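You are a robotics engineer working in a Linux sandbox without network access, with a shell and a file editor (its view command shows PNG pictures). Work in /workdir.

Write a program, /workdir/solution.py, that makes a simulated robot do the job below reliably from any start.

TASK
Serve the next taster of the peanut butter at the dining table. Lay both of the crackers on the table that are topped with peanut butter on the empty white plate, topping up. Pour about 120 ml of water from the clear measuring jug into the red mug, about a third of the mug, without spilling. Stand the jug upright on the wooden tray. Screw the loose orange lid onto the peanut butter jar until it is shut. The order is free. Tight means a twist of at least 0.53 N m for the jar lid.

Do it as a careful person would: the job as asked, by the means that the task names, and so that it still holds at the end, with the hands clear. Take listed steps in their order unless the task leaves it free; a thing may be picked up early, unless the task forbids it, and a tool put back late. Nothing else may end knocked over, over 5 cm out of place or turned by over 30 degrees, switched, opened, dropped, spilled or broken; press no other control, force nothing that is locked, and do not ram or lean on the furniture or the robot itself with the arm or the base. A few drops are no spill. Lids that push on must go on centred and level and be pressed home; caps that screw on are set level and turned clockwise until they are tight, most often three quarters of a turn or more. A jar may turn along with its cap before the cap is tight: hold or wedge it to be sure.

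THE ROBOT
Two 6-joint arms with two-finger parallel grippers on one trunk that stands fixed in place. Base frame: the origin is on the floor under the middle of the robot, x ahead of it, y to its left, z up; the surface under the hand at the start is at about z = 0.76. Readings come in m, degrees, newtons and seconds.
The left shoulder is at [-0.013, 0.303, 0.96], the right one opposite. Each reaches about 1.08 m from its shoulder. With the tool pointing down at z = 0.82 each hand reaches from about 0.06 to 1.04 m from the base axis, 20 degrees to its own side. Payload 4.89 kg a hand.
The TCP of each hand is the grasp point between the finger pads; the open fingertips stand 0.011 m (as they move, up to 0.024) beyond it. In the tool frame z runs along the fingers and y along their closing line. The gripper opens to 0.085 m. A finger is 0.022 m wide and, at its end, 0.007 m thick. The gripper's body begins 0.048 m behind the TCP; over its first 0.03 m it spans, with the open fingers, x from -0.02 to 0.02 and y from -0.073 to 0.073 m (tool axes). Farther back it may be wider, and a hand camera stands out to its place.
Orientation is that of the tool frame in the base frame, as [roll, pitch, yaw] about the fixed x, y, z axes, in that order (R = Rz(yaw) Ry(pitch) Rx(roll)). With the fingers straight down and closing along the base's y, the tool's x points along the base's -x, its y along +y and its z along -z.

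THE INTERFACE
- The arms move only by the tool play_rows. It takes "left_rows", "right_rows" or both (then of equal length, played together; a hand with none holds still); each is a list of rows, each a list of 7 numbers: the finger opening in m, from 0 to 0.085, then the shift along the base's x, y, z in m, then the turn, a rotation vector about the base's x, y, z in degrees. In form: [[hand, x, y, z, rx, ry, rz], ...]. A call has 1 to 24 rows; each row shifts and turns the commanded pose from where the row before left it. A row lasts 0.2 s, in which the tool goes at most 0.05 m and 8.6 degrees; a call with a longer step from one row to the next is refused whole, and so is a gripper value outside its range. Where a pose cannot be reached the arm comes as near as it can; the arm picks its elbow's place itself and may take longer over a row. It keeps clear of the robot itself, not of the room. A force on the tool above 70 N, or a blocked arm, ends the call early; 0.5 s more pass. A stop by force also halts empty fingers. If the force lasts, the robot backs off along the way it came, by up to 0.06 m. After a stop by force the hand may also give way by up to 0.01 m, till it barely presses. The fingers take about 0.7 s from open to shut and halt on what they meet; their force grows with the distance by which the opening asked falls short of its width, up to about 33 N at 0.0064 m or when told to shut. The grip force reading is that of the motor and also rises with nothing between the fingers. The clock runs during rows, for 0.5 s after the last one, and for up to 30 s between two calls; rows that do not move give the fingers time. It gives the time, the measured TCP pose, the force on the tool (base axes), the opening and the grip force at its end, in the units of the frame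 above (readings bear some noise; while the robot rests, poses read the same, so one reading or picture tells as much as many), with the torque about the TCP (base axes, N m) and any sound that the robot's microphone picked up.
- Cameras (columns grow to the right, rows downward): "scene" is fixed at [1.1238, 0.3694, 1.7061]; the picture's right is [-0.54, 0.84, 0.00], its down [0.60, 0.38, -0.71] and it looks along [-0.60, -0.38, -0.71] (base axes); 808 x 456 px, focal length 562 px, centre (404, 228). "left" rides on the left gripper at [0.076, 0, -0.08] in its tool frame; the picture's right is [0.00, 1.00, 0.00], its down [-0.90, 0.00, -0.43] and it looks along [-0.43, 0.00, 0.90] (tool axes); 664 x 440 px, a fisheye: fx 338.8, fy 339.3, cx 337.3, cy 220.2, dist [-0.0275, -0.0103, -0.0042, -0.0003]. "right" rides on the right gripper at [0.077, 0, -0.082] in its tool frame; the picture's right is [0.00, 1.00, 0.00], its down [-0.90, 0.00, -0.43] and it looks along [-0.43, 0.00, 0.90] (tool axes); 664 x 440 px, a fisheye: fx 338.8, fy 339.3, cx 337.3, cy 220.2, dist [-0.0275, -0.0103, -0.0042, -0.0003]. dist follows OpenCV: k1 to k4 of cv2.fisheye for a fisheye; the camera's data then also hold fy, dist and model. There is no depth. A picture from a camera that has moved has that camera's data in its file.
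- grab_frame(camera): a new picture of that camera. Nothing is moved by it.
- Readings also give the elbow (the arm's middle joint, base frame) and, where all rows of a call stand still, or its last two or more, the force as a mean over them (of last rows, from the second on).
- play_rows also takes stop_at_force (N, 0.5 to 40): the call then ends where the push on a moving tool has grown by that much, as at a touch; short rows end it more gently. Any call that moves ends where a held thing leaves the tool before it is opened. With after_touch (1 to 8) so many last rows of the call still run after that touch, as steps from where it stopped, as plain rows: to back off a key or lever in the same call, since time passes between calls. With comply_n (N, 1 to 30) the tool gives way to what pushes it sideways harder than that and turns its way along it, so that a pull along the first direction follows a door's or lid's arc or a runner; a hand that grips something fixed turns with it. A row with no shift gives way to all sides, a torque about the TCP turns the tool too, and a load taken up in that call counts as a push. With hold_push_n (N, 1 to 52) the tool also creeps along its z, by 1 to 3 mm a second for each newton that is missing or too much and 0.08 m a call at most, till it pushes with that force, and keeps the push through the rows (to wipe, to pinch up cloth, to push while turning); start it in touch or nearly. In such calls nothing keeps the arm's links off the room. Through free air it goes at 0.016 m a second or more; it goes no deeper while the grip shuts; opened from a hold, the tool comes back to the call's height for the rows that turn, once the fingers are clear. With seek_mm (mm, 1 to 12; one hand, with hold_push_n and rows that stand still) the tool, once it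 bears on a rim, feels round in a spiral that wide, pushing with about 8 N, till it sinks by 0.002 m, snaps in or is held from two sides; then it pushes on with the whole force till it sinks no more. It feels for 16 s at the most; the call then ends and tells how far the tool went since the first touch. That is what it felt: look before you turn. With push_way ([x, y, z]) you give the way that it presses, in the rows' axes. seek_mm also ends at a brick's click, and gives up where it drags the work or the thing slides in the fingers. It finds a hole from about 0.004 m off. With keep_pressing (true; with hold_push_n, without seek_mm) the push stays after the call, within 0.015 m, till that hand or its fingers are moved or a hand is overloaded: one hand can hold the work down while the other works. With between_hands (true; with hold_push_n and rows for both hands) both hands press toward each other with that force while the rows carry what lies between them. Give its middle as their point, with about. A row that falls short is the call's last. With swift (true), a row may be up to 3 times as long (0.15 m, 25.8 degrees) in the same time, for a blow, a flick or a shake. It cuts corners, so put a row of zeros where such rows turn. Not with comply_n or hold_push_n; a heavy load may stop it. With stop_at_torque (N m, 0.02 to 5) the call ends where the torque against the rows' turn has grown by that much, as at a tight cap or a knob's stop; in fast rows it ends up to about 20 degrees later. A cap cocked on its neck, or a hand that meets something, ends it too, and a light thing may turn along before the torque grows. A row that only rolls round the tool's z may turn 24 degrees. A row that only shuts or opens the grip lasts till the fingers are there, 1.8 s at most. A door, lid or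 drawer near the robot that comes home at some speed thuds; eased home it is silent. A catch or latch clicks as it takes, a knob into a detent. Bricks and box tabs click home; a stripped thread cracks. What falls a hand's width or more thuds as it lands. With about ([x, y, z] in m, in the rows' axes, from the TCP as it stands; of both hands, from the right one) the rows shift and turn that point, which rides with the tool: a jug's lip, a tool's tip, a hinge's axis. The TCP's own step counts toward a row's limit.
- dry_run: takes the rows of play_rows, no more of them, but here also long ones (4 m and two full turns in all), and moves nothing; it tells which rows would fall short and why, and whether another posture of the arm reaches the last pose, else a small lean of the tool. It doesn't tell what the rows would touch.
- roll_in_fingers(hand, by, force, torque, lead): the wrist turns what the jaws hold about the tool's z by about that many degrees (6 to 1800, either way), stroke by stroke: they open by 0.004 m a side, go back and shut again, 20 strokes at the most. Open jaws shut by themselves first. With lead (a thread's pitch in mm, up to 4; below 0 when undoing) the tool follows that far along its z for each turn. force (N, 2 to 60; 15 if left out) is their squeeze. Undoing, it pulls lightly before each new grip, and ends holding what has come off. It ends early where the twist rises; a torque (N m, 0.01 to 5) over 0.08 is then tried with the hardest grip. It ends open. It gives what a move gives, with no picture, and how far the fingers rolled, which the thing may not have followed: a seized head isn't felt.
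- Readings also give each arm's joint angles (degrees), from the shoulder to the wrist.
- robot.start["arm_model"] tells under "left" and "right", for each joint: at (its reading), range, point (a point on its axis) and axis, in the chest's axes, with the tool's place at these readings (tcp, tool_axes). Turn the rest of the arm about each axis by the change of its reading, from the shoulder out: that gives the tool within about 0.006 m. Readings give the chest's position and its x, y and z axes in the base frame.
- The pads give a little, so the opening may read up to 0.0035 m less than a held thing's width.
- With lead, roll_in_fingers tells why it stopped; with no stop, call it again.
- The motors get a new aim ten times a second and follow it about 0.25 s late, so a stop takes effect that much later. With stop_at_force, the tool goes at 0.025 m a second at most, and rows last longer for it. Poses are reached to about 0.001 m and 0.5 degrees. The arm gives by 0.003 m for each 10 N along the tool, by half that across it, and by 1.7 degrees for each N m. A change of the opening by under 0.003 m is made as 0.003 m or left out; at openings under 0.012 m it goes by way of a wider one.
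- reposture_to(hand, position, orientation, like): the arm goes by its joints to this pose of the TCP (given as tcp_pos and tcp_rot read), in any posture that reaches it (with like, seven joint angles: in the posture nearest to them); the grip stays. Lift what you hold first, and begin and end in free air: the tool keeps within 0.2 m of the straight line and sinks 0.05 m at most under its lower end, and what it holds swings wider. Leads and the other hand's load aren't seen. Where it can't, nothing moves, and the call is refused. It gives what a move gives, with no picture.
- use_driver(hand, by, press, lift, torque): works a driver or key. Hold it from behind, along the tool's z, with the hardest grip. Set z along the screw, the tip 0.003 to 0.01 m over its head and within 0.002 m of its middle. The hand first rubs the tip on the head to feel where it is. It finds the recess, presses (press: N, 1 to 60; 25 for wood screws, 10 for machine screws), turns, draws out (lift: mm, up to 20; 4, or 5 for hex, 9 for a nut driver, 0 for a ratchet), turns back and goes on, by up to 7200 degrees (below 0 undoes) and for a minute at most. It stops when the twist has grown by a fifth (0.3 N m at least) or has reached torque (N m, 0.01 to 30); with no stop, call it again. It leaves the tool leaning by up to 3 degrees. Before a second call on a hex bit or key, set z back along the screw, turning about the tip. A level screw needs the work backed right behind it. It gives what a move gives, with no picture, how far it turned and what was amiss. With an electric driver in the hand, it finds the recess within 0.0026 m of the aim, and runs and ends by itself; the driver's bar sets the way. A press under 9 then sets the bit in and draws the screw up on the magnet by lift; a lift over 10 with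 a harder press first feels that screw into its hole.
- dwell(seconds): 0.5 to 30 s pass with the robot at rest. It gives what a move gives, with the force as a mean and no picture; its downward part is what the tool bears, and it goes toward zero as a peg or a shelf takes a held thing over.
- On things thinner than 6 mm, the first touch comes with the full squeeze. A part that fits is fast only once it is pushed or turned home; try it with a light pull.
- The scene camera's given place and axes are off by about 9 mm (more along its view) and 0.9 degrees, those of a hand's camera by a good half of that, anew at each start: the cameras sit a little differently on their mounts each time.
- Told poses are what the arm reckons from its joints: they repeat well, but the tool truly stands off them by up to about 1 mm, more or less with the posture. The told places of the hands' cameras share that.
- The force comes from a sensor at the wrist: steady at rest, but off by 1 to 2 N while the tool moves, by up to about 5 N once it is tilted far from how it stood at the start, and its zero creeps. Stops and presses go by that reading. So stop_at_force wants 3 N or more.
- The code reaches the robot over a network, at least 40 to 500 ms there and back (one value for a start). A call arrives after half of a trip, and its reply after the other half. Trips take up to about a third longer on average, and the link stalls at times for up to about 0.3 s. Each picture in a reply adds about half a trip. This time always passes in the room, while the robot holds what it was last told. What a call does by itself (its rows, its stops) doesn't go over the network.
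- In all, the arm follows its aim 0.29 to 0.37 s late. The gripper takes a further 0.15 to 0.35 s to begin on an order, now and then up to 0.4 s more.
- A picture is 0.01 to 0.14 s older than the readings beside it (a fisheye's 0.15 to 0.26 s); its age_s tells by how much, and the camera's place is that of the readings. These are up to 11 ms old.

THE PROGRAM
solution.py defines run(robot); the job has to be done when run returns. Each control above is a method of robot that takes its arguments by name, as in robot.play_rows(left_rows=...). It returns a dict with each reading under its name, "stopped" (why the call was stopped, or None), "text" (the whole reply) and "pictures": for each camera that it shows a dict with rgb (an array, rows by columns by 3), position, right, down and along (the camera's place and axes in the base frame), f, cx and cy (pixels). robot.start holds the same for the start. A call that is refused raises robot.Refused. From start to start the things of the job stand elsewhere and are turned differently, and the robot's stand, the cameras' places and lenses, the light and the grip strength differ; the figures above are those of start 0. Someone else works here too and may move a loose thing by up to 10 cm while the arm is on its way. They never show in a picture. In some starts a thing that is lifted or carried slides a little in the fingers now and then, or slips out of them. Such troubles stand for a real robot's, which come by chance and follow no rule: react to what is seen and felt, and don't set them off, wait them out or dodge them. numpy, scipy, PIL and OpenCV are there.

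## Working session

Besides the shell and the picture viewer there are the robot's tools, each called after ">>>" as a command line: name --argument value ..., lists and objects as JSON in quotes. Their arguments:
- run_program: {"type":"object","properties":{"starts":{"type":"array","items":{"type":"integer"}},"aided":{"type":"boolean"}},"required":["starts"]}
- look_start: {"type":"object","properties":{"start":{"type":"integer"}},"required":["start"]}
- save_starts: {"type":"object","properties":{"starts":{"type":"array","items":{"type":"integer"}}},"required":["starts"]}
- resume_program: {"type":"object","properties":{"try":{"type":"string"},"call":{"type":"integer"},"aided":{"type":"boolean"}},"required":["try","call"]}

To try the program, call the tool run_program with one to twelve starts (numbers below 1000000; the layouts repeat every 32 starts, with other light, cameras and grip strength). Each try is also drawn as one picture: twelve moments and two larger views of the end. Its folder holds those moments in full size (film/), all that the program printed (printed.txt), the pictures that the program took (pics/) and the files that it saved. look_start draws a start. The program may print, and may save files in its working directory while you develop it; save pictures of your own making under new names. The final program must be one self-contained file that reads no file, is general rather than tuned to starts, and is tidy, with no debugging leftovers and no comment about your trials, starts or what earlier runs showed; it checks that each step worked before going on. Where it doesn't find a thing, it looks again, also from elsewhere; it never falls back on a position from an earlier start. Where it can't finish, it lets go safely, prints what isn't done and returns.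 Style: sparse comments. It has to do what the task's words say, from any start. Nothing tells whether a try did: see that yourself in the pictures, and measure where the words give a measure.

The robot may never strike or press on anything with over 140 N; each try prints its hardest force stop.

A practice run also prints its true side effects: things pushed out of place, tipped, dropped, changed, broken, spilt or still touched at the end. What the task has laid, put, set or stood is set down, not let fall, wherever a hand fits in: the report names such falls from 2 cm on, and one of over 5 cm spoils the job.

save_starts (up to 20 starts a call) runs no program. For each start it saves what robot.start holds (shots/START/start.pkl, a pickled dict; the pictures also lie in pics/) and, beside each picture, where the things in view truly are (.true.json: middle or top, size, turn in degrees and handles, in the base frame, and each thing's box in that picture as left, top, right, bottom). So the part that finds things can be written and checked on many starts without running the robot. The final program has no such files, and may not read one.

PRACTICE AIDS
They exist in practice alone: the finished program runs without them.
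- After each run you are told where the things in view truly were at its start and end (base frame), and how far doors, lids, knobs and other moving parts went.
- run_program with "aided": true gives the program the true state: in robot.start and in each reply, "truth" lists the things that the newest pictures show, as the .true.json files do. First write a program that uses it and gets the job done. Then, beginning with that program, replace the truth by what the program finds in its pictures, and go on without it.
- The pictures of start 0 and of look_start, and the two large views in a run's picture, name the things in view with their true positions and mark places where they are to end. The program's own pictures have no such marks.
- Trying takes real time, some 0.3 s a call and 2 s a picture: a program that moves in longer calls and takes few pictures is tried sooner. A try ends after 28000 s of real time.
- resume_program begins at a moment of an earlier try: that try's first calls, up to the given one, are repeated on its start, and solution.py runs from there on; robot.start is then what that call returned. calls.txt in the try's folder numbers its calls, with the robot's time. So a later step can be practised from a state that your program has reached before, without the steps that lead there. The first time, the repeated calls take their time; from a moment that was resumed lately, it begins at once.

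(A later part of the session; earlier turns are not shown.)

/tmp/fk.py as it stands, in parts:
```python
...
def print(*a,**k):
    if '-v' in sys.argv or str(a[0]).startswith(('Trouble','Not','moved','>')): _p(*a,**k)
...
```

```bash
cd /workdir && sed -n 1060,1520p solution.py
```

```text
    def __init__(self, robot):
        readings = dict(robot.start)
        self.left, self.right = Hand(robot, "left", readings), Hand(robot, "right", readings)
        self.things = []

    def other(self, hand):
        return self.left if hand is self.right else self.right

    def posts(self, skip):
        return STAND + [post for thing in self.things if thing not in skip for post in thing.posts]

    def room(self, thing, place):
        """The gap that a thing would leave round itself at a place."""
        return clearance([(*at_height(place, 0), thing.radius)], self.posts([thing]))

    # Moving

    def gap(self, hand, angles, opening=None, load=(), skip=()):
        """How near the hand comes to anything at these joint angles, and the wrist to what lies flat on the table."""
        posts = self.posts([*skip, self.left.load, self.right.load])
        balls = np.vstack([hand.chain.balls(q, opening or hand.opening, load) for q in angles])
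        wrist = (balls[:, 2] - balls[:, 3])[balls[:, 3] >= WRIST].min() - TABLE - 0.015
        return min(clearance(balls, posts), separation(balls, self.other(hand).balls), wrist)

    def comfort(self, hand, way, near, **about):
        """Rates the close poses `near`, reached by `way`, by room and ease; None rules them out."""
        lead = hand.plan([*way, near[0]])
        angles = lead and hand.chain.trace(near, lead[-1])
        if not angles or (gap := self.gap(hand, angles, **about)) < -0.004:
            return None
        margin = min(hand.chain.margin(q) for q in angles)
        return 1000 * min(gap, 0.03) + 0.4 * min(margin, 25) - 0.02 * np.abs(angles[0] - hand.joints).max()

    def way(self, hand, goal):
        """The gap left on the way up, across and down to a pose, and that way. A load stays as low as is safe."""
        start, other = hand.pose, self.other(hand).balls
        lowest, room = (hand.grasp.position[2] + hand.load.lift, hand.load.slack) if hand.load else (0.12, 0.01)
        outward = heading(azimuth_of((start.position + goal.position) / 2 - hand.chain.points[0]))
        choice = -1.0, []
        for bow, height in product((0, 0.12), np.arange(lowest, 0.45, 0.01)):
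            up, over = (pose.raised(max(height - pose.height, 0)) for pose in (start, goal))
            bend = [Pose((up.position + over.position) / 2 + bow * outward, up.rotation)] if bow else []
            rise = hand.plan([up])
            across = rise and hand.plan([*bend, over], rise[-1])
            descent = across and hand.plan([goal], across[-1])
            if descent:
                ends = np.vstack([hand.chain.balls(q, hand.opening, hand.burden) for q in rise[1:] + descent])
                gap = min(self.gap(hand, across, load=hand.burden), separation(ends, other))
                if gap > choice[0] + 0.001:
                    rises, sinks = int(up.height > start.height + 0.003), int(over.height > goal.height + 0.003)
                    choice = gap, [up] * rises + bend + [over] * sinks
                if gap > room:
                    break
        return choice

    def go(self, hand, goal, still=1):
        """Goes to a pose over whatever is in the way."""
        pace = hand.load.pace if hand.load else 1.0
        if apart(hand.pose.position, goal.position) > 0.02 or Line(hand.pose, goal).steps(1, 10) > 1:
            gap, way = self.way(hand, goal)
            if gap < -0.004:
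                raise OutOfReach(f"the {hand.side} arm has no clear way to {np.round(goal.position, 2)}")
            for pose in way:
                hand.move(pose, pace, still=0)
        hand.move(goal, pace, still)

    def resting(self, hand):
        return Line(hand.pose, lookout(REST[hand.side])).steps(0.03, 10) < 1

    def rest(self, hand):
        if not self.resting(hand):
            self.go(hand, lookout(REST[hand.side]), still=0)

    def employ(self, hand):
        """Gets the other arm out of this one's way."""
        self.rest(self.other(hand))
        return hand

    # Looking

    def looks(self, hand, poses):
        """Views from those of the poses that the hand can get to."""
        views = []
        for pose in poses:
            with suppress(OutOfReach):
                self.go(hand, pose, still=0)
                views.append(hand.look())
        return views

    def survey(self, hand, shift):
        self.employ(hand)
        views = self.looks(hand, map(lookout, np.add(SURVEY[hand.side], [shift, shift, 0, 500 * shift])))
        hand.mount = calibrate(views, CLOTH[hand.side])
        return views

    def known(self, kind):
        return [thing for thing in self.things if isinstance(thing, kind)]

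    def explore(self):
        """Finds everything; what is missed is sought again from other lookouts."""
        for shift, doubt in ((0, 1), (0.04, 1), (-0.04, 0.8), (0.02, 0.6)):
            views = self.survey(self.right, shift) + self.survey(self.left, shift)
            for kind, count in WANTED.items():
                if not self.known(kind) and len(found := kind.find(views, kind.zone, count, doubt=doubt)) == count:
                    self.things += found
            missing = [kind.name for kind in WANTED if not self.known(kind)]
            if not missing:
                return None
        return "not found: " + ", ".join(missing)

    def update(self, thing, views, reach=0.13):
        """Finds a thing again near where it was; returns how far off that was, or None."""
        twins = [twin.position for twin in self.things if twin is not thing and twin.name == thing.name]

        def belief(seen):
            return seen.rating - 1.5 * min(apart(seen.position, thing.position), 0.1)

        found = thing.find(views, around(thing.position, reach), 2, twins) + thing.again(views)
        seen = max(found, key=belief, default=None)
        if seen is None or (len(views) == 1 and belief(seen) < thing.sure):
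            return None
        off = apart(seen.position, thing.position)
        vars(thing).update(vars(seen), yaw=seen.yaw if thing.period else thing.yaw)
        return off

    def search(self, hand, thing):
        """Looks for a thing from high up, ever farther from where it was."""
        views, yaw = [], hand.yaw
        homeward = unit(at_height(hand.chain.points[0], 0) - thing.position)
        for turned, aside, reach in ((0, 0.06, 0.15), (70, 0.16, 0.2), (-70, 0.06, 0.25), (180, 0.12, 0.35),
                                     (120, 0.06, 0.6)):
            height = max(0.28 + 0.5 * thing.top, 0.75 * reach)
            views += self.looks(hand, [overhead(thing.position + aside * homeward, height, yaw + turned)])
            if views and self.update(thing, views, reach) is not None:
                return
        raise Trouble(f"the {thing.name} is no longer to be seen")

    def confirm(self, hand, thing):
        """Whether a thing is about where it was believed to be; if not, it is found anew."""
        off = self.update(thing, [hand.look()])
        if off is None:
            self.search(hand, thing)
        return off is not None and off < 0.012

    def settle(self, hand, thing, viewpoint):
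        """Goes to viewpoint() until the thing is seen where it was expected, from there or from elsewhere."""
        for _ in range(4):
            expected = thing.position
            self.go(hand, viewpoint(), still=0)
            self.confirm(hand, thing)
            if apart(thing.position, expected) < 0.012:
                return
        raise Trouble(f"the {thing.name} could not be pinned down")

    def gauge(self, hand, vessel):
        """Looks into a vessel from four sides; returns the millilitres in it, or None."""
        for _ in range(3):
            self.settle(hand, vessel, lambda: overhead(vessel.position, 0.225, 190))
            views = self.looks(hand, [overhead(vessel.position, 0.225, yaw) for yaw in (280, 190, 100, 10)])
            if vessel.outline.match(views[-1:], *vessel.pose) > vessel.sure:
                return vessel.fit(views).water(views)
        raise Trouble(f"the {vessel.name} could not be measured")

    def check_hold(self, hand, *others, leeway=0.0):
        """Corrects the grasp if the load slid by more than the leeway; the other hand's fresh view may help."""
        thing, tool, held = hand.load, hand.pose, hand.grasp.inverse
        views = [view.soft for view in (hand.look(steady=bool(others)), *others)]

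        def slid(x):
            R = turn(x[2:].T)
            return Pose(np.stack([x[0], 0 * x[0], x[1]], -1) + R @ held.position, R @ held.rotation)

        def score(x):
            position, rotation = slid(x)
            match = thing.held.match(views, tool.position + position @ tool.rotation.T, tool.rotation @ rotation)
            return match - 0.02 * np.linalg.norm(x.T / thing.play, axis=-1)

        seen = slid(summit(score, np.outer(thing.play, [-1, 1])))
        moved = thing.hull @ (seen.rotation - held.rotation).T + seen.position - held.position
        if np.linalg.norm(moved, axis=1).max() > leeway:
            hand.grasp = seen.inverse

    # Taking and setting down

    def choose_grasp(self, hand, thing, then=None):
        """The roomiest grasp; then(grasp, hover) rates what is to be done with it."""
        skip = [thing] + ([] if thing.on_cloth else self.known(Plate))

        def rate(grasp):
            tool = thing.pose @ grasp
            hover = tool.backed(thing.hover)
            here = self.comfort(hand, [], [hover, tool.backed(0.04), tool], opening=thing.opening, skip=skip)
            later = 0.0 if here is None or then is None else then(grasp, hover)
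            if here is not None and later is not None:
                lean = np.linalg.norm(swing_and_yaw(grasp.rotation)[0])
                closing = tool.rotation[:, 1]
                return here + later - 0.3 * lean - 60 * abs(closing[2]) - 20 * abs(closing @ thing.missed)

        return best(thing.grasps(), rate, f"take the {thing.name} with the {hand.side} hand")

    def reach_for(self, hand, thing, then=None):
        """Goes to the hover over a thing; returns the grasp."""
        self.employ(hand)
        if not thing.rating:
            self.search(hand, thing)
        if thing.on_cloth:
            self.settle(hand, thing, lambda: (thing.pose @ self.choose_grasp(hand, thing, then)).backed(thing.hover))
        grasp = self.choose_grasp(hand, thing, then)
        self.go(hand, (thing.pose @ grasp).backed(thing.hover), still=0)
        return grasp

    def take(self, hand, thing, then=None):
        self.seize(hand, thing, self.reach_for(hand, thing, then))

    def seize(self, hand, thing, grasp):
        """From the hover: goes in, shuts the fingers and lifts."""
        pose, tool = thing.pose, thing.pose @ grasp
        hand.grip(thing.opening)
        unladen = hand.read("force")[2]
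        thing.enter(hand, tool)
        thing.rating, thing.missed = 0.0, tool.rotation[:, 1]
        width = hand.grip(thing.nip or thing.squeeze)
        if abs(width - thing.span) > 0.004 or width < hand.opening + 0.001:
            raise Trouble(f"the {thing.name} is not squarely between the fingers")
        hand.load, hand.grasp, thing.missed = thing, thing.hanging(grasp), Thing.missed
        hand.move((pose @ hand.grasp).raised(hand.pose.height - tool.height + thing.lift), pace=0.2)
        if thing.nip:
            hand.grip(thing.squeeze)
        if thing.weight:
            hand.wait()
            if unladen - hand.read("force")[2] < 0.4 * thing.weight or abs(hand.width - thing.span) > 0.003:
                hand.feel(thing.lift, 4)
                hand.release()
                raise Trouble(f"the {thing.name} slid in the fingers")

    def set_down(self, hand, pose, rim=0.0):
        """Lowers the load until it stands at about this pose, lets go and draws back."""
        thing, tool = hand.load, pose @ hand.grasp
        drop = max(thing.slack, rim) + 0.01
        self.go(hand, tool.raised(drop))
        if not hand.feel(drop + 0.025, thing.touch):
            raise Trouble(f"nothing was felt under the {thing.name}")
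        early = hand.pose.height - tool.height
        if early > max(thing.slack, 0.01):
            hand.grasp = hand.grasp.raised(thing.slack / 2)
            hand.move(hand.pose.raised(0.03), pace=0.2)
            raise Trouble(f"the {thing.name} met something too soon")
        thing.leave(hand, tool)

    def bypass(self, thing, goal):
        """The bends and end of a short way on which a thing passes over as little as can be."""
        (plate,), (cruet,) = self.known(Plate), self.known(Cruet)
        grid = Grid((0.32, 0.9, cruet.position[1] + 0.16, plate.position[1]), 0.04)
        stops = np.vstack([thing.position, goal, grid.points(0).reshape(-1, 3)])[:, :2]
        x, y = np.linspace(stops[:, None], stops, 20).T
        risk = 0.0
        for *place, radius, top in self.posts([thing]):
            risk = np.maximum(risk, (top - TABLE) * ramp(apart((x, y), place) - radius - thing.radius, 0.02, 0.005))
        cost = np.linalg.norm(stops[:, None] - stops, axis=-1) * (1 + 500 * risk.mean(-1)) + 0.04
        after, way = dijkstra(cost, indices=1, return_predecessors=True)[1], [0]
        while way[-1] != 1:
            way.append(after[way[-1]])
        return stops[way[1:]]

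    def haul(self, hand, pose):
        """Takes a heavy load to a pose round the other things, and lets go if it slides down on the way."""
        thing = hand.load
        for place in self.bypass(thing, pose.position):
            goal = (Pose(at_height(place, 0), pose.rotation) @ hand.grasp).raised(thing.lift)
            angles = hand.plan([goal])
            if not angles or self.gap(hand, angles, load=thing.balls(hand.grasp.raised(thing.slack))) < 0.002:
                with suppress(OutOfReach):
                    self.go(hand, goal)
                continue
            for _ in range(8):
                if not hand.move(goal, thing.pace, stop_at_force=0.65 * thing.weight):
                    break
                if hand.feel(0.008, thing.touch):
                    thing.leave(hand, hand.pose)
                    raise Trouble(f"the {thing.name} slid down in the fingers")
        self.set_down(hand, pose)

    def free_place(self, thing, near, rate):
        """A bare spot for a thing, about as near as can be."""
        def rating(place):
            room = self.room(thing, place)
            if room > 0.02 and (extra := rate(place)) is not None:
                return 1000 * min(room, 0.075) - 60 * apart(place, near) + extra

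        places = sorted(Grid(BARE, 0.04).points(0).reshape(-1, 3), key=lambda place: apart(place, near))
        return best(places[:60], rating, f"set the {thing.name} down")

    def put_aside(self, hand, near):
        thing, hand.grasp = hand.load, hand.load.landing(hand.grasp)
        yaws = thing.yaw + np.arange(0, 360, 30)

        def rate(place, yaw):
            tool = standing(place, yaw) @ hand.grasp
            rating = self.comfort(hand, [], [tool.raised(0.05), tool, tool.backed(thing.hover)])
            return rating and rating - 0.1 * abs(wrap(yaw - thing.yaw))

        place = self.free_place(thing, near, lambda place: 0 if any(rate(place, yaw) for yaw in yaws) else None)
        self.set_down(hand, standing(place, best(yaws, lambda yaw: rate(place, yaw), f"set the {thing.name} down")))

    def bring_to(self, hand, thing):
        """The other hand passes on what this one cannot take where it is."""
        try:
            self.choose_grasp(self.employ(hand), thing)
        except OutOfReach:
            self.take(self.other(hand), thing)
            self.put_aside(self.other(hand), (0.42, -0.1))

    def withdraw(self, hand):
        """Brings an empty hand away from whatever it is round."""
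        narrow = hand.width < 0.04
        if hand.opening < 0.06:
            hand.release(0.02 if narrow else min(hand.width + 0.017, OPEN))
        hand.move(hand.pose.backed(0.06 if narrow else 0.03), pace=0.3, still=0)
        hand.move(hand.pose.raised(np.clip(0.2 - hand.pose.height, 0.01, 0.11)), pace=0.5, still=0)

    def recover(self):
        """After a trouble: both hands come free, and what they carry is set down."""
        left, right = self.left, self.right
        loaded = [(hand, hand.load.position) for hand in (right, left) if hand.load]
        if not self.resting(left):
            if not left.load:
                self.withdraw(left)
            self.rest(left)
        if not right.load and not self.resting(right):
            self.withdraw(right)
        position, rotation = right.pose
        if rotation[2, 2] > 0:
            right.move(Pose(position, frame(heading(azimuth_of(rotation[:, 2]) + 20, -30), UP)), pace=0.6, still=0)
        for hand, place in loaded:
            self.put_aside(self.employ(hand), place)

    def finish(self):
        for hand in (self.right, self.left):
            if hand.load:
                hand.feel(hand.pose.height, hand.load.touch)
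                hand.load.leave(hand, hand.pose)
            self.rest(hand)


# ---------------------------------------------------------------- the job

SERVING = 120       # millilitres
TIGHT = 0.78        # newton metres
THREAD = 150        # a lid that binds before this turn is cocked


class Water:
    """The right hand pours while the left one's camera watches the level in the mug."""

    def __init__(self, table):
        self.table, self.hand, self.eye = table, table.right, table.left
        (self.jug,), (self.mug,), (self.tray,) = map(table.known, (Jug, Mug, Tray))
        self.served, self.stock = 0.0, None
        self.azimuth = self.grasp = None    # those for which the pouring way is clear
        self.onset = self.enough = None     # the tilts at which the water begins to run and a serving is out

    def do(self):
        if not self.hand.load and apart(self.jug.position, self.tray.position) > 0.1:
            self.take_jug()
        if self.hand.load:
            for _ in range(3):
                if self.served < SERVING - 12:
                    self.pour()
            self.stand_jug()
        if not self.jug.stands_in([self.hand.look(), self.eye.look(steady=True)], 0.03, Tray.floor):
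            return "the jug was not seen upright on the tray"
        if abs(self.served - SERVING) > 20:
            return f"the mug holds about {self.served:.0f} ml"

    # Taking the jug

    def inspector(self):
        near = apart(self.jug.position, self.hand.chain.points[0]) < 0.3
        return self.table.employ(self.eye if near else self.hand)

    def rate_take(self, pose, grasp):
        tool = pose @ grasp
        hover = tool.backed(Jug.hover)
        near = [hover.raised(0.05), hover, tool]
        here = self.table.comfort(self.hand, [], near, opening=Jug.opening, skip=[self.jug])
        if here is None or here < 14:
            return None
        held = Jug.hanging(grasp)
        pouring = highest(self.rate_pour(azimuth, held, [tool]) for azimuth in range(45, 211, 15))
        return pouring and self.can_stand(held, tool) and here + pouring

    def can_stand(self, grasp, tool):
        return any(self.rate_stance(stance, grasp, [tool]) for stance in self.stances()) or None

    def take_jug(self):
        table, hand, jug = self.table, self.hand, self.jug
        if self.stock is None:
            self.stock = table.gauge(self.inspector(), jug)
        if self.stock is None:
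            raise Trouble("the water in the jug was not seen")
        self.onset, self.enough = Jug.tilt_for(self.stock - np.array([self.served, SERVING]))
        for _ in range(3):
            eye = self.inspector()
            table.settle(eye, jug, lambda: overhead(jug.position, 0.225, 150))
            table.employ(hand)
            if any(self.rate_take(jug.pose, grasp) for grasp in jug.grasps()):
                break
            self.shift_jug()
        grasp = best(jug.grasps(), lambda grasp: self.rate_take(jug.pose, grasp), "take the jug by its handle")
        table.go(hand, (jug.pose @ grasp).backed(Jug.hover + 0.02), still=0)
        if not jug.stands_in([hand.look()], 0.012):
            raise Trouble("the jug is no longer where it was")
        table.seize(hand, jug, grasp)

    def plan_shift(self):
        """The hand, pinch and way for the least shift that brings the handle within reach."""
        table, jug = self.table, self.jug
        start, yaw = jug.position, jug.yaw

        def way(place, by, pinch):
            return lambda s: standing(start + s * (place - start), yaw + s * by) @ pinch

        def rate(option):
            hand, pinch, place, by, taking = option
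            poses = [way(place, by, pinch)(s) for s in np.linspace(0, 1, 13)]
            rating = table.comfort(hand, [], poses, opening=0.07, load=jug.balls(pinch), skip=[jug])
            return rating and rating + taking - 0.1 * abs(by)

        places = sorted(Grid(BARE, 0.04).points(0).reshape(-1, 3), key=lambda place: apart(place, start))
        for place in [start] + places[:40]:
            takings = {by: highest(self.rate_take(standing(place, yaw + by), grasp) for grasp in jug.grasps()) or 0
                       for by in range(-90, 91, 30)}
            for hand in (self.hand, self.eye):
                options = [(hand, pinch, place, by, taking) for by, taking in takings.items() if taking > 45
                           for pinch in jug.pinches()]
                if any(map(rate, options)):
                    _, pinch, _, by, _ = best(options, rate, "")
                    return hand, way(place, by, pinch), max(apart(place, start) / 0.012, abs(by) / 3.5, 1), pinch
        raise OutOfReach("there is no way to turn the jug's handle toward the hand")

    def shift_jug(self):
        """The pinch is a poor hold, so the jug stays just over the table."""
        table, jug = self.table, self.jug
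        table.rest(self.hand)
        hand, way, steps, pinch = self.plan_shift()
        table.employ(hand).grip(0.07)
        table.go(hand, way(0).backed(0.08), still=0)
        if not jug.stands_in([hand.look()], 0.008):
            raise Trouble("the jug is no longer where it was")
        hand.approach(way(0))
        if abs(hand.grip(0) - 0.048) > 0.004:
            raise Trouble("the jug is not squarely between the fingers")
        hand.move(way(0).raised(0.014), pace=0.2)
        hand.sweep(lambda s: way(s).raised(0.014), steps)
        hand.feel(0.03, 4.5)
        hand.release(0.07)
        hand.move(hand.pose.backed(0.08), pace=0.4, still=0)
        jug.stand(way(1) @ pinch.inverse)

    # Pouring
```

```bash
cd /workdir && sed -n 1520,1990p solution.py
```

```text
    def pouring(self, azimuth, tilt):
        """The jug's pose; as it tips, its lip comes forward and down over the middle of the mug."""
        away = max(1 - tilt / (self.onset - 4), 0)
        R = turn(azimuth * UP) @ turn([0, tilt, 0])
        height = max(0.125, 0.04 + (R @ (Jug.lip - [0.05, 0, 0]))[2]) + 0.02 * away
        lip = at_height(self.mug.position, height) - (0.005 + 0.08 * away) * heading(azimuth)
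        return Pose(lip - R @ Jug.lip, R)

    def pour_way(self, azimuth, grasp):
        return [self.pouring(azimuth, tilt) @ grasp for tilt in np.linspace(0, self.enough + 6, 7)]

    def rate_pour(self, azimuth, grasp, way=()):
        poses = self.pour_way(azimuth, grasp)
        if abs(wrap(azimuth_of(poses[0].rotation[:, 2]) - 130)) > 80:
            return None     # the hand would be behind the mug
        rating = self.table.comfort(self.hand, way, poses, load=self.jug.balls(grasp), skip=[self.mug, self.jug])
        return rating and rating - 0.05 * abs(azimuth - 100)

    def watch_pose(self):
        """From where the left hand sees into the mug past the stream."""
        table, hand, eye = self.table, self.hand, self.eye
        angles = hand.plan(self.pour_way(self.azimuth, self.grasp))
        swept = np.vstack([hand.chain.balls(q, hand.opening, hand.burden) for q in angles])

        def pose(side, spin):
            return overhead(self.mug.position + 0.125 * heading(side) - 0.076 * heading(side + spin), 0.19, side + spin)

        def rate(option):
            look = pose(*option)
            angles = eye.plan([look])
            if angles and (room := separation(eye.chain.balls(angles[-1], eye.opening), swept)) > 0.01:
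                rating = table.comfort(eye, [], [look])
                return rating and (rating + 400 * min(room, 0.06) - 0.1 * abs(option[0] - self.azimuth)
                                   + 150 * min(look.position[0], 0.3) + 1000 * min(table.way(eye, look)[0], 0.01))

        return pose(*best(product(range(15, 211, 15), (-70, 70)), rate, "watch the mug"))

    def pour(self):
        table, hand, eye, mug = self.table, self.hand, self.eye, self.mug
        self.onset, self.grasp = Jug.tilt_for(self.stock - self.served), hand.grasp
        for _ in range(3):
            table.settle(eye, mug, lambda: overhead((max(mug.position[0], 0.36), mug.position[1] + 0.13), 0.37, 120))
            self.azimuth = best(range(45, 211, 15), lambda azimuth: self.rate_pour(azimuth, self.grasp), "pour")
            table.go(hand, self.pouring(self.azimuth, 0) @ self.grasp, still=0)
            table.go(eye, self.watch_pose(), still=0)
            if table.confirm(eye, mug):
                break
        else:
            raise Trouble("the mug does not stay in its place")
        try:
            self.meter()
        finally:
            if hand.load:
                self.tip(self.onset - 9)
                hand.wait(1)
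                self.tip(0)
        self.served = mug.water([eye.look()]) or self.served

    def meter(self):
        """Tips the jug on for as long as the stream would fall short of the serving."""
        hand, eye, mug = self.hand, self.eye, self.mug
        for tilt, leeway in ((10, 0.018), (self.onset - 14, 0.008), (self.onset - 5, 0.008)):
            self.tip(tilt)
            self.check_hold(view := eye.look(), leeway)
        if not mug.stands_in([view], 0.006):
            raise Trouble("the mug is no longer where it was")
        tilt, history, sighted = self.onset, [], False
        self.tip(tilt)
        for _ in range(45):
            seen = mug.water([view := eye.look(steady=True)])
            if seen and seen < self.stock - Jug.keeps(tilt + 4):
                self.served, sighted = max(seen, self.served - 5), True
            history = history[-2:] + [(hand.readings["clock"], self.served)]
            flow = max(self.served - history[0][1], 0) / max(history[-1][0] - history[0][0], 1.0)
            if self.served + 0.5 * flow > SERVING - 1:
                return
            believed = self.tilt
            self.check_hold(view, 0.01)
            tilt += self.tilt - believed
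            short = SERVING - self.served - 4 * flow
            if short > 0 and tilt < self.enough + 4 * sighted:
                tilt += np.clip(short / 110, 0.3, 0.8)
            self.tip(tilt)
        if not sighted:
            self.served = self.stock - Jug.keeps(tilt)

    def check_hold(self, view, leeway):
        hand = self.hand
        self.table.check_hold(hand, view, leeway=leeway)
        if hand.grasp is not self.grasp and self.rate_pour(self.azimuth, hand.grasp) is None:
            raise Trouble("the jug has slid too far in the fingers")
        self.grasp = hand.grasp

    @property
    def tilt(self):
        axis = (self.hand.pose @ self.grasp.inverse).rotation[:, 2]
        return np.degrees(np.arctan2(axis @ heading(self.azimuth), axis[2]))

    def tip(self, tilt):
        """On the way to this tilt, the hand makes up for a slide of the jug."""
        hand, now = self.hand, self.tilt
        off = (self.pouring(self.azimuth, now) @ self.grasp).inverse @ hand.pose
        twist = turn_vector(off.rotation)

        def way(s):
            rest = Pose((1 - s) * off.position, turn((1 - s) * twist))
            return self.pouring(self.azimuth, now + s * (tilt - now)) @ self.grasp @ rest

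        steps = max(abs(tilt - now) / 3, np.linalg.norm(twist) / 1.5, np.linalg.norm(off.position) / 0.003)
        hand.sweep(way, steps + 0.1)

    # Standing it on the tray

    def stances(self):
        tray = self.tray
        return [standing(tray.position + along * heading(tray.yaw) + 0.02 * heading(yaw), yaw, Tray.floor)
                for along in (0, -0.045, 0.045) for yaw in range(0, 360, 15)]

    def rate_stance(self, stance, grasp, way=()):
        tool = stance @ grasp
        rating = self.table.comfort(self.hand, way, [tool.raised(0.1), tool, tool.backed(Jug.hover)], skip=[self.tray])
        return rating and (rating - 150 * apart(stance.position, self.tray.position)
                           - 0.03 * abs(wrap(azimuth_of(stance.rotation[:, 0]) - self.jug.yaw)))

    def choose_stance(self):
        hand = self.hand
        hand.grasp = Jug.landing(hand.grasp)
        return best(self.stances(), lambda stance: self.rate_stance(stance, hand.grasp), "stand the jug on the tray")

    def stand_jug(self):
        table, hand, eye, tray = self.table, self.hand, self.eye, self.tray
        for _ in range(3):
            table.settle(eye, tray, lambda: overhead((max(tray.position[0], 0.4), tray.position[1] + 0.06), 0.46, 90))
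            stance = self.choose_stance()
            table.go(hand, (stance @ hand.grasp).raised(0.09), still=0)
            if table.confirm(eye, tray):
                break
        else:
            raise Trouble("the tray does not stay in its place")
        table.check_hold(hand, eye.look(steady=True), leeway=0.008)
        table.set_down(hand, self.choose_stance(), rim=Tray.top)


class Crackers:
    """The right hand carries them low, yet so that the fingers miss the sticky topping of one that slips out."""

    def __init__(self, table):
        self.table, self.hand = table, table.right
        self.crackers, (self.plate,) = table.known(Cracker), table.known(Plate)
        self.tries = dict.fromkeys(self.crackers, 0)

    def do(self):
        plate = self.plate
        self.table.employ(self.hand)
        for _ in range(5):
            self.review()
            waiting = [cracker for cracker in self.crackers if not self.laid(cracker)]
            if not waiting:
                return None
            self.lay(min(waiting, key=lambda one: (self.tries[one] // 5, apart(one.position, plate.position))))
        raise Trouble("a cracker does not stay on the plate")

    def review(self):
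        """Finds the plate, what lies on it and goes with it, and any cracker whose place is not known."""
        table, hand, plate = self.table, self.hand, self.plate
        offsets = {cracker: cracker.position - plate.position for cracker in self.crackers if self.laid(cracker)}
        table.settle(hand, plate, lambda: overhead(plate.position - [0.03, 0.05, 0], 0.2, 180))
        for cracker, offset in offsets.items():
            cracker.position = plate.position + offset
        views = [hand.look(steady=True)]
        for cracker in self.crackers:
            if not cracker.rating or (cracker in offsets and table.update(cracker, views, 0.02) is None):
                self.examine(cracker)

    def twin(self, cracker):
        return self.crackers[cracker is self.crackers[0]]

    def laid(self, cracker):
        """Whether it lies wholly on the plate, its middle over the floor, and leaves room for the other."""
        mine, other = (apart(one.position, self.plate.position) for one in (cracker, self.twin(cracker)))
        return mine < 0.06 and cracker.tilt < 16 and cracker.pose.height < 0.013 and (mine > 0.018 or other < 0.06)

    def examine(self, cracker):
        """Looks for a cracker that may lie anyhow, and from four sides at all that is like it."""
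        table, hand = self.table, self.hand
        place, cracker.rating = cracker.position, 0.0
        for height, yaw, reach in ((0.2, 180, 0.1), (0.3, 250, 0.15), (0.36, 110, 0.25)):
            views = table.looks(hand, [overhead(place, height, yaw)])
            for seen in Cracker.find(views, around(place, reach), 2, [self.twin(cracker).position], 0.4):
                seen.study(table.looks(hand, [overhead(seen.position, 0.15, yaw) for yaw in (280, 190, 100, 10)]))
                if seen.rating > max(cracker.rating, 0.27):
                    vars(cracker).update(vars(seen))
                if cracker.rating > 0.4:
                    return
        if not cracker.rating:
            raise Trouble("a cracker is no longer to be seen")

    def choose_place(self, cracker, grasp):
        """Side by side, the first one farther from the second, with the fingers across the line between them."""
        middle, twin = self.plate.position, self.twin(cracker)
        across = azimuth_of(middle - twin.position)
        if self.laid(twin):
            distance, sides = max(0.07 - apart(middle, twin.position), 0.02), [across]
        else:
            distance, sides = 0.035, across + np.arange(-60, 61, 20)
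        held = azimuth_of(grasp.rotation[:, 0])
        options = [standing(middle + distance * heading(side), side + flip - held, Plate.floor)
                   for side in sides for flip in (0, 180)]

        def rate(pose):
            tool = pose @ grasp
            rating = self.table.comfort(self.hand, [], [tool.raised(0.05), tool, tool.backed(cracker.hover)],
                                        skip=[self.plate, twin])
            return rating and rating + 300 * (pose.position - middle) @ heading(across)

        return best(options, rate, "reach the plate")

    def lay(self, cracker):
        table, hand, plate = self.table, self.hand, self.plate
        self.tries[cracker] += 1
        try:
            table.take(hand, cracker)
        except OutOfReach:
            cracker.rating = 0.0    # it may lie otherwise than believed
            raise
        place = self.choose_place(cracker, hand.grasp)
        table.go(hand, (place @ hand.grasp).raised(cracker.lift - Plate.floor), still=0)
        if not plate.stands_in([hand.look()], 0.008):
            raise Trouble("the plate is no longer where it was")
        table.set_down(hand, place)
        table.update(cracker, [hand.look()], 0.012)


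class Closing:
    """The jar is brought to where one hand can hold it while the other screws the lid on."""

    def __init__(self, table):
        self.table, self.left, self.right = table, table.left, table.right
        (self.jar,), (self.lid,) = table.known(Jar), table.known(Lid)
        self.home, self.bench, self.turned, self.tight = None, None, 0.0, False

    def holding(self, place, azimuth=110):
        """The holder's poses: above the jar, behind it, and round it."""
        hold = Pose(at_height(place, 0.036) - 0.005 * heading(azimuth), frame(heading(azimuth, -18), UP))
        return hold.backed(0.05).raised(0.1), hold.backed(0.035), hold

    def bring_jar(self):
        table, hand, jar = self.table, self.right, self.jar
        if self.bench is not None:
            return
        grasp = table.reach_for(hand, jar)
        self.home = self.home or jar.pose
        table.seize(hand, jar, grasp)

        def rate(place):
            if hand.plan([standing(place, jar.yaw) @ hand.grasp]):
                return table.comfort(hand, [], self.holding(place), skip=[self.lid])

        bench = table.free_place(jar, (0.42, -0.15), rate)
        table.haul(hand, standing(bench, jar.yaw))
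        self.bench = bench

    def do(self):
        if self.tight:
            return
        self.bring_jar()
        if isinstance(self.jar, ShutJar):
            self.hold_jar()
        else:
            self.fetch_lid()
            self.hold_jar()
            self.seat_lid()
        self.screw()
        self.let_go()

    def fetch_lid(self):
        """Gets the lid into the left hand, top up."""
        table, lid = self.table, self.lid
        if not lid.rating:
            table.search(table.employ(self.left if lid.position[1] > 0 else self.right), lid)
        for _ in range(2):
            hand = self.left if lid.top_up else self.right
            try:
                table.bring_to(hand, lid)
                grasp = table.reach_for(hand, lid)
            except OutOfReach:
                self.bench = None       # the jar may stand in the way
                raise
            if lid.top_up == (hand is self.left):
                break
        table.seize(hand, lid, grasp)
        hand.grasp = Pose(grasp.position, downward(0))
        if hand is self.right:
            self.hand_over()

    def hand_over(self):
        """The right hand holds the lid out top first and the left takes it from that side."""
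        table, left, right, lid = self.table, self.left, self.right, self.lid

        def offering(place):
            return [Pose(at_height(place, 0.24), frame(heading(*way), UP)) for way in ((135, -30), (115, 20))]

        def rate(place):
            halfway, offer = offering(place)
            rating = table.comfort(right, [halfway], [offer, offer.backed(0.06)])
            return rating and rating - 60 * apart(place, (0.45, -0.15))

        halfway, offer = offering(best([(x, y) for x in (0.4, 0.45, 0.5) for y in (-0.15, -0.1, -0.05, 0)], rate,
                                       "hand the lid over"))
        table.go(right, Pose(halfway.position, right.pose.rotation), still=0)
        right.move(halfway, still=0)
        right.move(offer, pace=0.6)
        top = right.pose @ right.grasp.inverse
        inward = top.rotation[:, 2]
        closing = right.pose.rotation[:, 1]
        meet = Pose(top.position - 0.0005 * inward, frame(inward, -closing * np.sign(closing[0])))
        left.grip(OPEN)
        table.go(left, Pose(meet.backed(0.1).raised(0.1).position, frame(-UP, meet.rotation[:, 0])), still=0)
        left.move(meet.backed(0.1), still=0)
        left.move(meet.backed(0.035), pace=0.5, still=0)
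        left.approach(meet)
        if abs(left.grip(0) - lid.span) > 0.004:
            left.release()
            left.move(meet.backed(0.1))
            raise Trouble("the left hand missed the lid")
        right.release()
        lid.top_up, left.load, left.grasp = True, lid, Pose(0.0185 * UP, downward(0))
        right.move(right.pose.backed(0.06), pace=0.5, still=0)
        left.move(left.pose.backed(0.06), pace=0.5, still=0)

    def hold_jar(self):
        table, left, right, jar = self.table, self.left, self.right, self.jar
        table.go(left, overhead(jar.position + [0, 0.17, 0], 0.24, 155), still=0)
        right.grip(OPEN)
        above, behind, hold = self.holding(jar.position)
        right.move(above)
        if table.update(jar, [right.look()], 0.03) is None:
            self.bench = None
            raise Trouble("the jar is not where it was stood")
        above, behind, hold = self.holding(jar.position)
        right.move(behind, pace=0.5, still=0)
        right.approach(hold)
        if abs(right.grip(0) - jar.span) > 0.004:
            raise Trouble("the jar is not squarely between the fingers")

    def seat_lid(self):
        table, left, jar = self.table, self.left, self.jar
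        table.go(left, overhead(jar.position - 0.06 * heading(150), 0.2, 150))
        if table.update(jar, [left.look()], 0.015) is None:
            raise Trouble("the jar's neck was not seen")
        table.check_hold(left)
        seated = standing(jar.position, 150 - azimuth_of(left.grasp.rotation[:, 0]), 0.084) @ left.grasp
        left.move(seated.raised(0.03), pace=0.5, still=0)
        left.move(seated.raised(0.02), pace=0.2)
        if not left.feel(0.03, 4):
            raise Trouble("the lid did not meet the jar")
        if left.pose.height > seated.height + 0.005:
            left.feel(0.015, 5)
        if left.pose.height > seated.height + 0.005:
            left.play([[0] * 7] * 3, hold_push_n=8, seek_mm=6)
        if not -0.009 < left.pose.height - seated.height < 0.005:
            left.move(seated.raised(0.03), pace=0.3)
            raise Trouble("the lid does not sit on the neck")
        centre = (left.pose @ left.grasp.inverse).position
        left.release()
        shut = ShutJar(at_height(centre, 0))
        shut.yaw = jar.yaw
        table.things = [thing for thing in table.things if thing not in (jar, self.lid)] + [shut]
        self.jar = shut

    def grip_lid(self, yaw):
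        for _ in range(2):      # the arm gives way when it lets go, so the first move may miss
            self.left.move(overhead(self.jar.position, 0.1, yaw))
        if abs(self.left.grip(0) - Lid.span) > 0.004:
            raise Trouble("the lid is not squarely between the fingers")

    def stroke(self):
        """Turns the lid on, by small steps once it resists; returns whether it will go no farther."""
        left, before, twists = self.left, self.turned, [0.0] * 30
        self.grip_lid(150)
        left.wait()
        free, start = left.read("moment")[2], left.yaw
        resists = left.play([[0, 0, 0, 0, 0, 0, -3]] * 24, hold_push_n=6, stop_at_torque=0.25)
        while True:
            self.turned = before + wrap(start - left.yaw)
            if not resists or self.turned - before > 90:
                return False
            left.wait()
            twists.append(left.read("moment")[2] - free)
            pads_slip = np.mean(twists[-30:]) > 0.62
            if pads_slip or np.mean(twists[-3:]) > (TIGHT if self.turned > THREAD else 0.45):
                return True
            left.play([[0, 0, 0, 0, 0, 0, -np.clip(3 * (TIGHT - twists[-1]), 0.8, 2.5)]])

    def turn_back(self):
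        for _ in range(int(self.turned / 72 + 1.5)):
            self.grip_lid(80)
            self.left.play([[0, 0, 0, 0, 0, 0, 3]] * 24)
            self.left.release()
        self.turned = 0.0

    def screw(self):
        left = self.left
        if apart(left.pose.position, self.jar.position) > 0.02:
            left.grip(OPEN)
            self.table.go(left, overhead(self.jar.position, 0.14, 150))
            left.approach(overhead(self.jar.position, 0.1, 150))
        for _ in range(12):
            binds = self.stroke()
            self.tight = binds and self.turned > THREAD
            left.release()
            if self.tight:
                return
            if binds:
                self.turn_back()
        raise Trouble("the lid does not come tight")

    def let_go(self):
        left, right = self.left, self.right
        left.move(left.pose.raised(0.1), pace=0.5, still=0)
        self.table.rest(left)
        right.release()
        right.move(right.pose.backed(0.035), pace=0.3, still=0)
        right.move(right.pose.backed(0.015).raised(0.14), pace=0.6, still=0)

    def return_jar(self):
        table, hand, jar = self.table, self.right, self.jar
        if self.home is None or apart(jar.position, self.home.position) < 0.015:
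            return

        def then(grasp, hover):
            tool = self.home @ grasp
            return table.comfort(hand, [hover], [tool.raised(0.04), tool, tool.backed(jar.hover)], skip=[jar])

        table.take(hand, jar, then)
        table.haul(hand, self.home)
        table.confirm(hand, jar)


def attempt(table, what, step, tries=12):
    """Runs a step until it works, freeing the hands whatever goes wrong; the step returns what is left amiss."""
    for _ in range(tries):
        try:
            amiss = step()
            break
        except Exception as trouble:
            amiss = trouble
            print("Trouble:", trouble)
        try:
            table.recover()
        except Exception as trouble:
            print("Trouble:", trouble)
    if amiss:
        print(f"Not done: {what} ({amiss})")
    return not amiss


def run(robot):
    table = Table(robot)
    if attempt(table, "the whole job", table.explore, tries=3):
        water, closing, crackers = Water(table), Closing(table), Crackers(table)
        for what, step in (("pouring the water and standing the jug on the tray", water.do),
                           ("screwing the lid on", closing.do),
                           ("laying the crackers on the plate", crackers.do),
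                           ("putting the jar back", closing.return_jar)):
            attempt(table, what, step)
    attempt(table, "drawing the hands back", table.finish, tries=2)
```

```bash
cd /workdir && ls runs/049_start130086/film | head -20 && python3 -c "
from PIL import Image
import glob
f=sorted(glob.glob('runs/049_start130086/film/*'))
print(f)
a=Image.open(f[0]).convert('RGB'); b=Image.open(f[-1]).convert('RGB'); print(a.size,b.size)
W,H=b.size
box=(int(W*0.38),int(H*0.03),int(W*0.62),int(H*0.4))
im=Image.new('RGB',(1400,620))
W0,H0=a.size
im.paste(a.crop((int(W0*0.38),int(H0*0.03),int(W0*0.62),int(H0*0.4))).resize((700,620),Image.BICUBIC),(0,0))
im.paste(b.crop(box).resize((700,620),Image.BICUBIC),(700,0))
im.save('out/c.png')
"; cat dev/ends.py
```

```text
00_0s.png
01_22s.png
02_63s.png
03_99s.png
04_125s.png
05_159s.png
06_223s.png
07_283s.png
08_358s.png
09_446s.png
10_616s.png
11_688s.png
['runs/049_start130086/film/00_0s.png', 'runs/049_start130086/film/01_22s.png', 'runs/049_start130086/film/02_63s.png', 'runs/049_start130086/film/03_99s.png', 'runs/049_start130086/film/04_125s.png', 'runs/049_start130086/film/05_159s.png', 'runs/049_start130086/film/06_223s.png', 'runs/049_start130086/film/07_283s.png', 'runs/049_start130086/film/08_358s.png', 'runs/049_start130086/film/09_446s.png', 'runs/049_start130086/film/10_616s.png', 'runs/049_start130086/film/11_688s.png']
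(640, 400) (640, 400)
import glob,sys
from PIL import Image, ImageDraw
ims=[]
for d in sorted(glob.glob(f'runs/{sys.argv[1]}_*')):
    f=sorted(glob.glob(d+'/film/*.png'))
    im=Image.open(f[-1]).convert('RGB'); w,h=im.size
    im=im.crop((0,int(h*.25),w,int(h*.95)))
    ImageDraw.Draw(im).text((4,4),d.split('start')[1],fill=(255,255,0)); ims.append(im)
W,H=ims[0].size
m=Image.new('RGB',(3*W,((len(ims)+2)//3)*H))
for i,p in enumerate(ims): m.paste(p,(W*(i%3),H*(i//3)))
m.save('out/b.png')
```

```bash
cd /workdir && python3 -c "
from PIL import Image
import glob
f=sorted(glob.glob('runs/049_start130086/film/*'))
box=(255,100,385,215)
im=Image.new('RGB',(1560,460))
for i,k in enumerate((0,7,11)):
    im.paste(Image.open(f[k]).convert('RGB').crop(box).resize((520,460),Image.BICUBIC),(520*i,0))
im.save('out/c.png')
"
```

```text
(no output)
```

View /workdir/out/c.png

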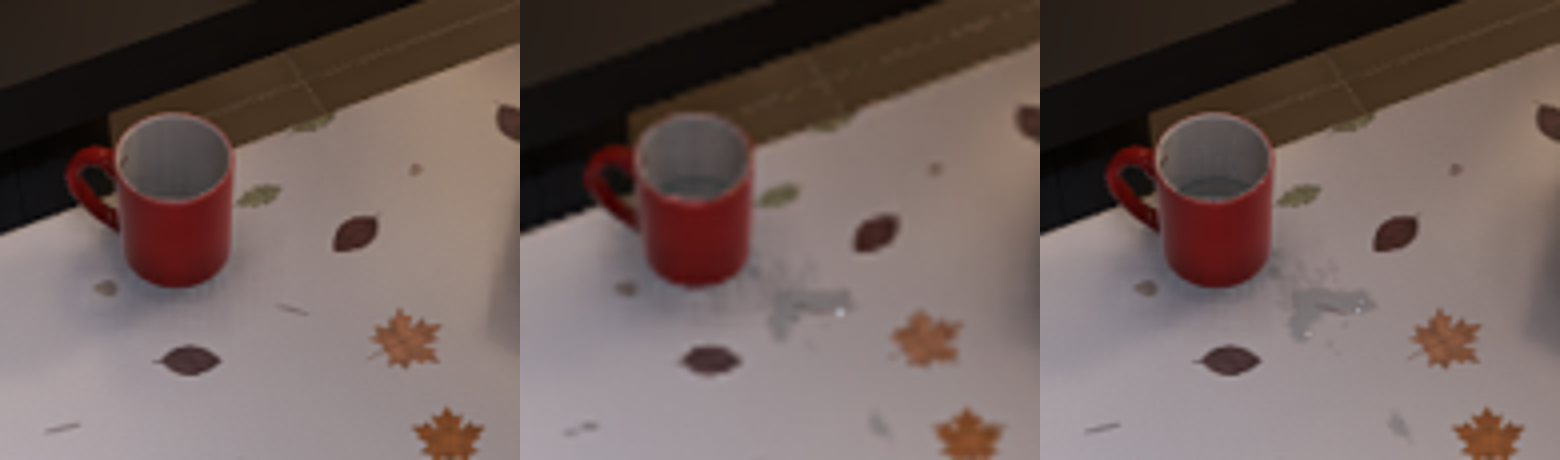

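```bash
cd /workdir && cat dev/off.py | head -60; ls runs/049_start130086/pics | grep png | tr '\n' ' '; sed -n 95,170p runs/049_start130086/calls.txt | cut -c1-220
```

```text
# helpers: load the pictures of an unaided run
import sys, json, glob, numpy as np
from PIL import Image
sys.path.insert(0,'/workdir')
ns={}
exec(''.join(open(f).read() for f in sorted(glob.glob('/workdir/src/*.py'))),ns)
globals().update(ns)
def pic(run,name):
    p=json.load(open(f'runs/{run}/pics/{name}.json')); p['rgb']=np.array(Image.open(f'runs/{run}/pics/{name}.png').convert('RGB')); return p
def names(run,side): return sorted(f.split('/')[-1][:-4] for f in glob.glob(f'runs/{run}/pics/*_{side}.png'))
def mount(run,side):
    V=[View(pic(run,n),np.zeros(6)) for n in names(run,side)[1:7]]
    return calibrate(V,CLOTH[side])
np.set_printoptions(precision=4,suppress=True,linewidth=170)
000_left.png 000_right.png 000_scene.png 005_right.png 009_right.png 013_right.png 017_right.png 020_right.png 024_right.png 029_left.png 033_left.png 037_left.png 042_left.png 046_left.png 050_left.png 055_right.png 059_right.png 063_right.png 067_right.png 071_right.png 076_right.png 087_left.png 097_left.png 100_left.png 101_right.png 105_left.png 106_right.png 109_left.png 110_right.png 112_left.png 113_right.png 116_left.png 117_right.png 119_left.png 120_right.png 122_left.png 123_right.png 126_left.png 127_right.png 129_left.png 130_right.png 132_left.png 133_right.png 135_left.png 136_right.png 139_left.png 140_right.png 142_left.png 143_right.png 145_left.png 146_right.png 148_left.png 149_right.png 152_left.png 157_left.png 162_left.png 168_left.png 169_left.png 170_right.png 178_right.png 179_left.png 184_right.png 201_right.png 229_right.png 235_left.png 237_left.png 332_right.png 333_right.png 336_right.png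 348_right.png 354_right.png 358_right.png 359_right.png 362_right.png 375_right.png 381_right.png 384_right.png 385_right.png 388_right.png 391_right.png 405_right.png 95 182.2 s grab_frame
96 182.6 s grab_frame
97 184.8 s play_rows
98 185.0 s grab_frame
99 185.4 s grab_frame
100 187.6 s play_rows
101 187.8 s grab_frame
102 188.1 s grab_frame
103 190.3 s play_rows
104 190.6 s grab_frame
105 190.9 s grab_frame
106 193.1 s play_rows
107 193.3 s grab_frame
108 193.6 s grab_frame
109 195.7 s play_rows
110 195.9 s grab_frame
111 196.3 s grab_frame
112 198.4 s play_rows
113 198.6 s grab_frame
114 199.0 s grab_frame
115 201.1 s play_rows
116 201.3 s grab_frame
117 201.7 s grab_frame
118 203.8 s play_rows
119 204.0 s grab_frame
120 204.3 s grab_frame
121 206.4 s play_rows
122 206.6 s grab_frame
123 207.0 s grab_frame
124 209.1 s play_rows
125 209.3 s grab_frame
126 212.0 s play_rows
127 213.7 s dwell
128 218.4 s play_rows
129 219.6 s dwell
130 219.8 s grab_frame
131 223.4 s play_rows
132 226.9 s play_rows
133 228.1 s dwell
134 228.3 s grab_frame
135 231.2 s play_rows
136 234.7 s play_rows
137 238.2 s play_rows
138 239.4 s dwell
139 239.6 s grab_frame
140 240.3 s grab_frame
141 240.6 s grab_frame
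142 243.4 s play_rows
143 248.4 s play_rows
144 250.3 s play_rows
145 252.0 s play_rows
146 255.6 s play_rows
147 256.9 s dwell
148 257.1 s grab_frame
149 257.4 s grab_frame
150 261.3 s play_rows
151 266.6 s play_rows
152 267.9 s dwell
153 268.1 s grab_frame
154 270.1 s play_rows
155 272.4 s play_rows
156 277.7 s play_rows
157 280.2 s play_rows
158 282.5 s play_rows
159 283.8 s dwell
160 296.1 s play_rows
161 302.5 s play_rows
162 304.2 s play_rows
163 307.8 s play_rows
164 309.7 s play_rows
165 312.1 s play_rows
166 315.3 s play_rows
167 316.5 s dwell
168 316.7 s grab_frame
169 318.4 s play_rows
170 319.9 s play_rows
```

```bash
cd /workdir && cat > dev/seq.py <<'E'
# seq.py RUNDIR side n1 n2 ... : montage of full pictures
import sys
from PIL import Image, ImageDraw
run,side,*ns=sys.argv[1:]
W,H=498,330
m=Image.new('RGB',(4*W,H*((len(ns)+3)//4)))
for i,n in enumerate(ns):
    im=Image.open(f'runs/{run}/pics/{int(n):03d}_{side}.png').convert('RGB').resize((W,H),Image.BICUBIC)
    ImageDraw.Draw(im).text((4,4),n,fill=(255,255,0)); m.paste(im,(W*(i%4),H*(i//4)))
m.save('out/c.png')
E
python3 dev/seq.py 049_start130086 left 97 100 105 109 112 116 119 122 126 129 132 135 139 142 148 157
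```

```text
(no output)
```

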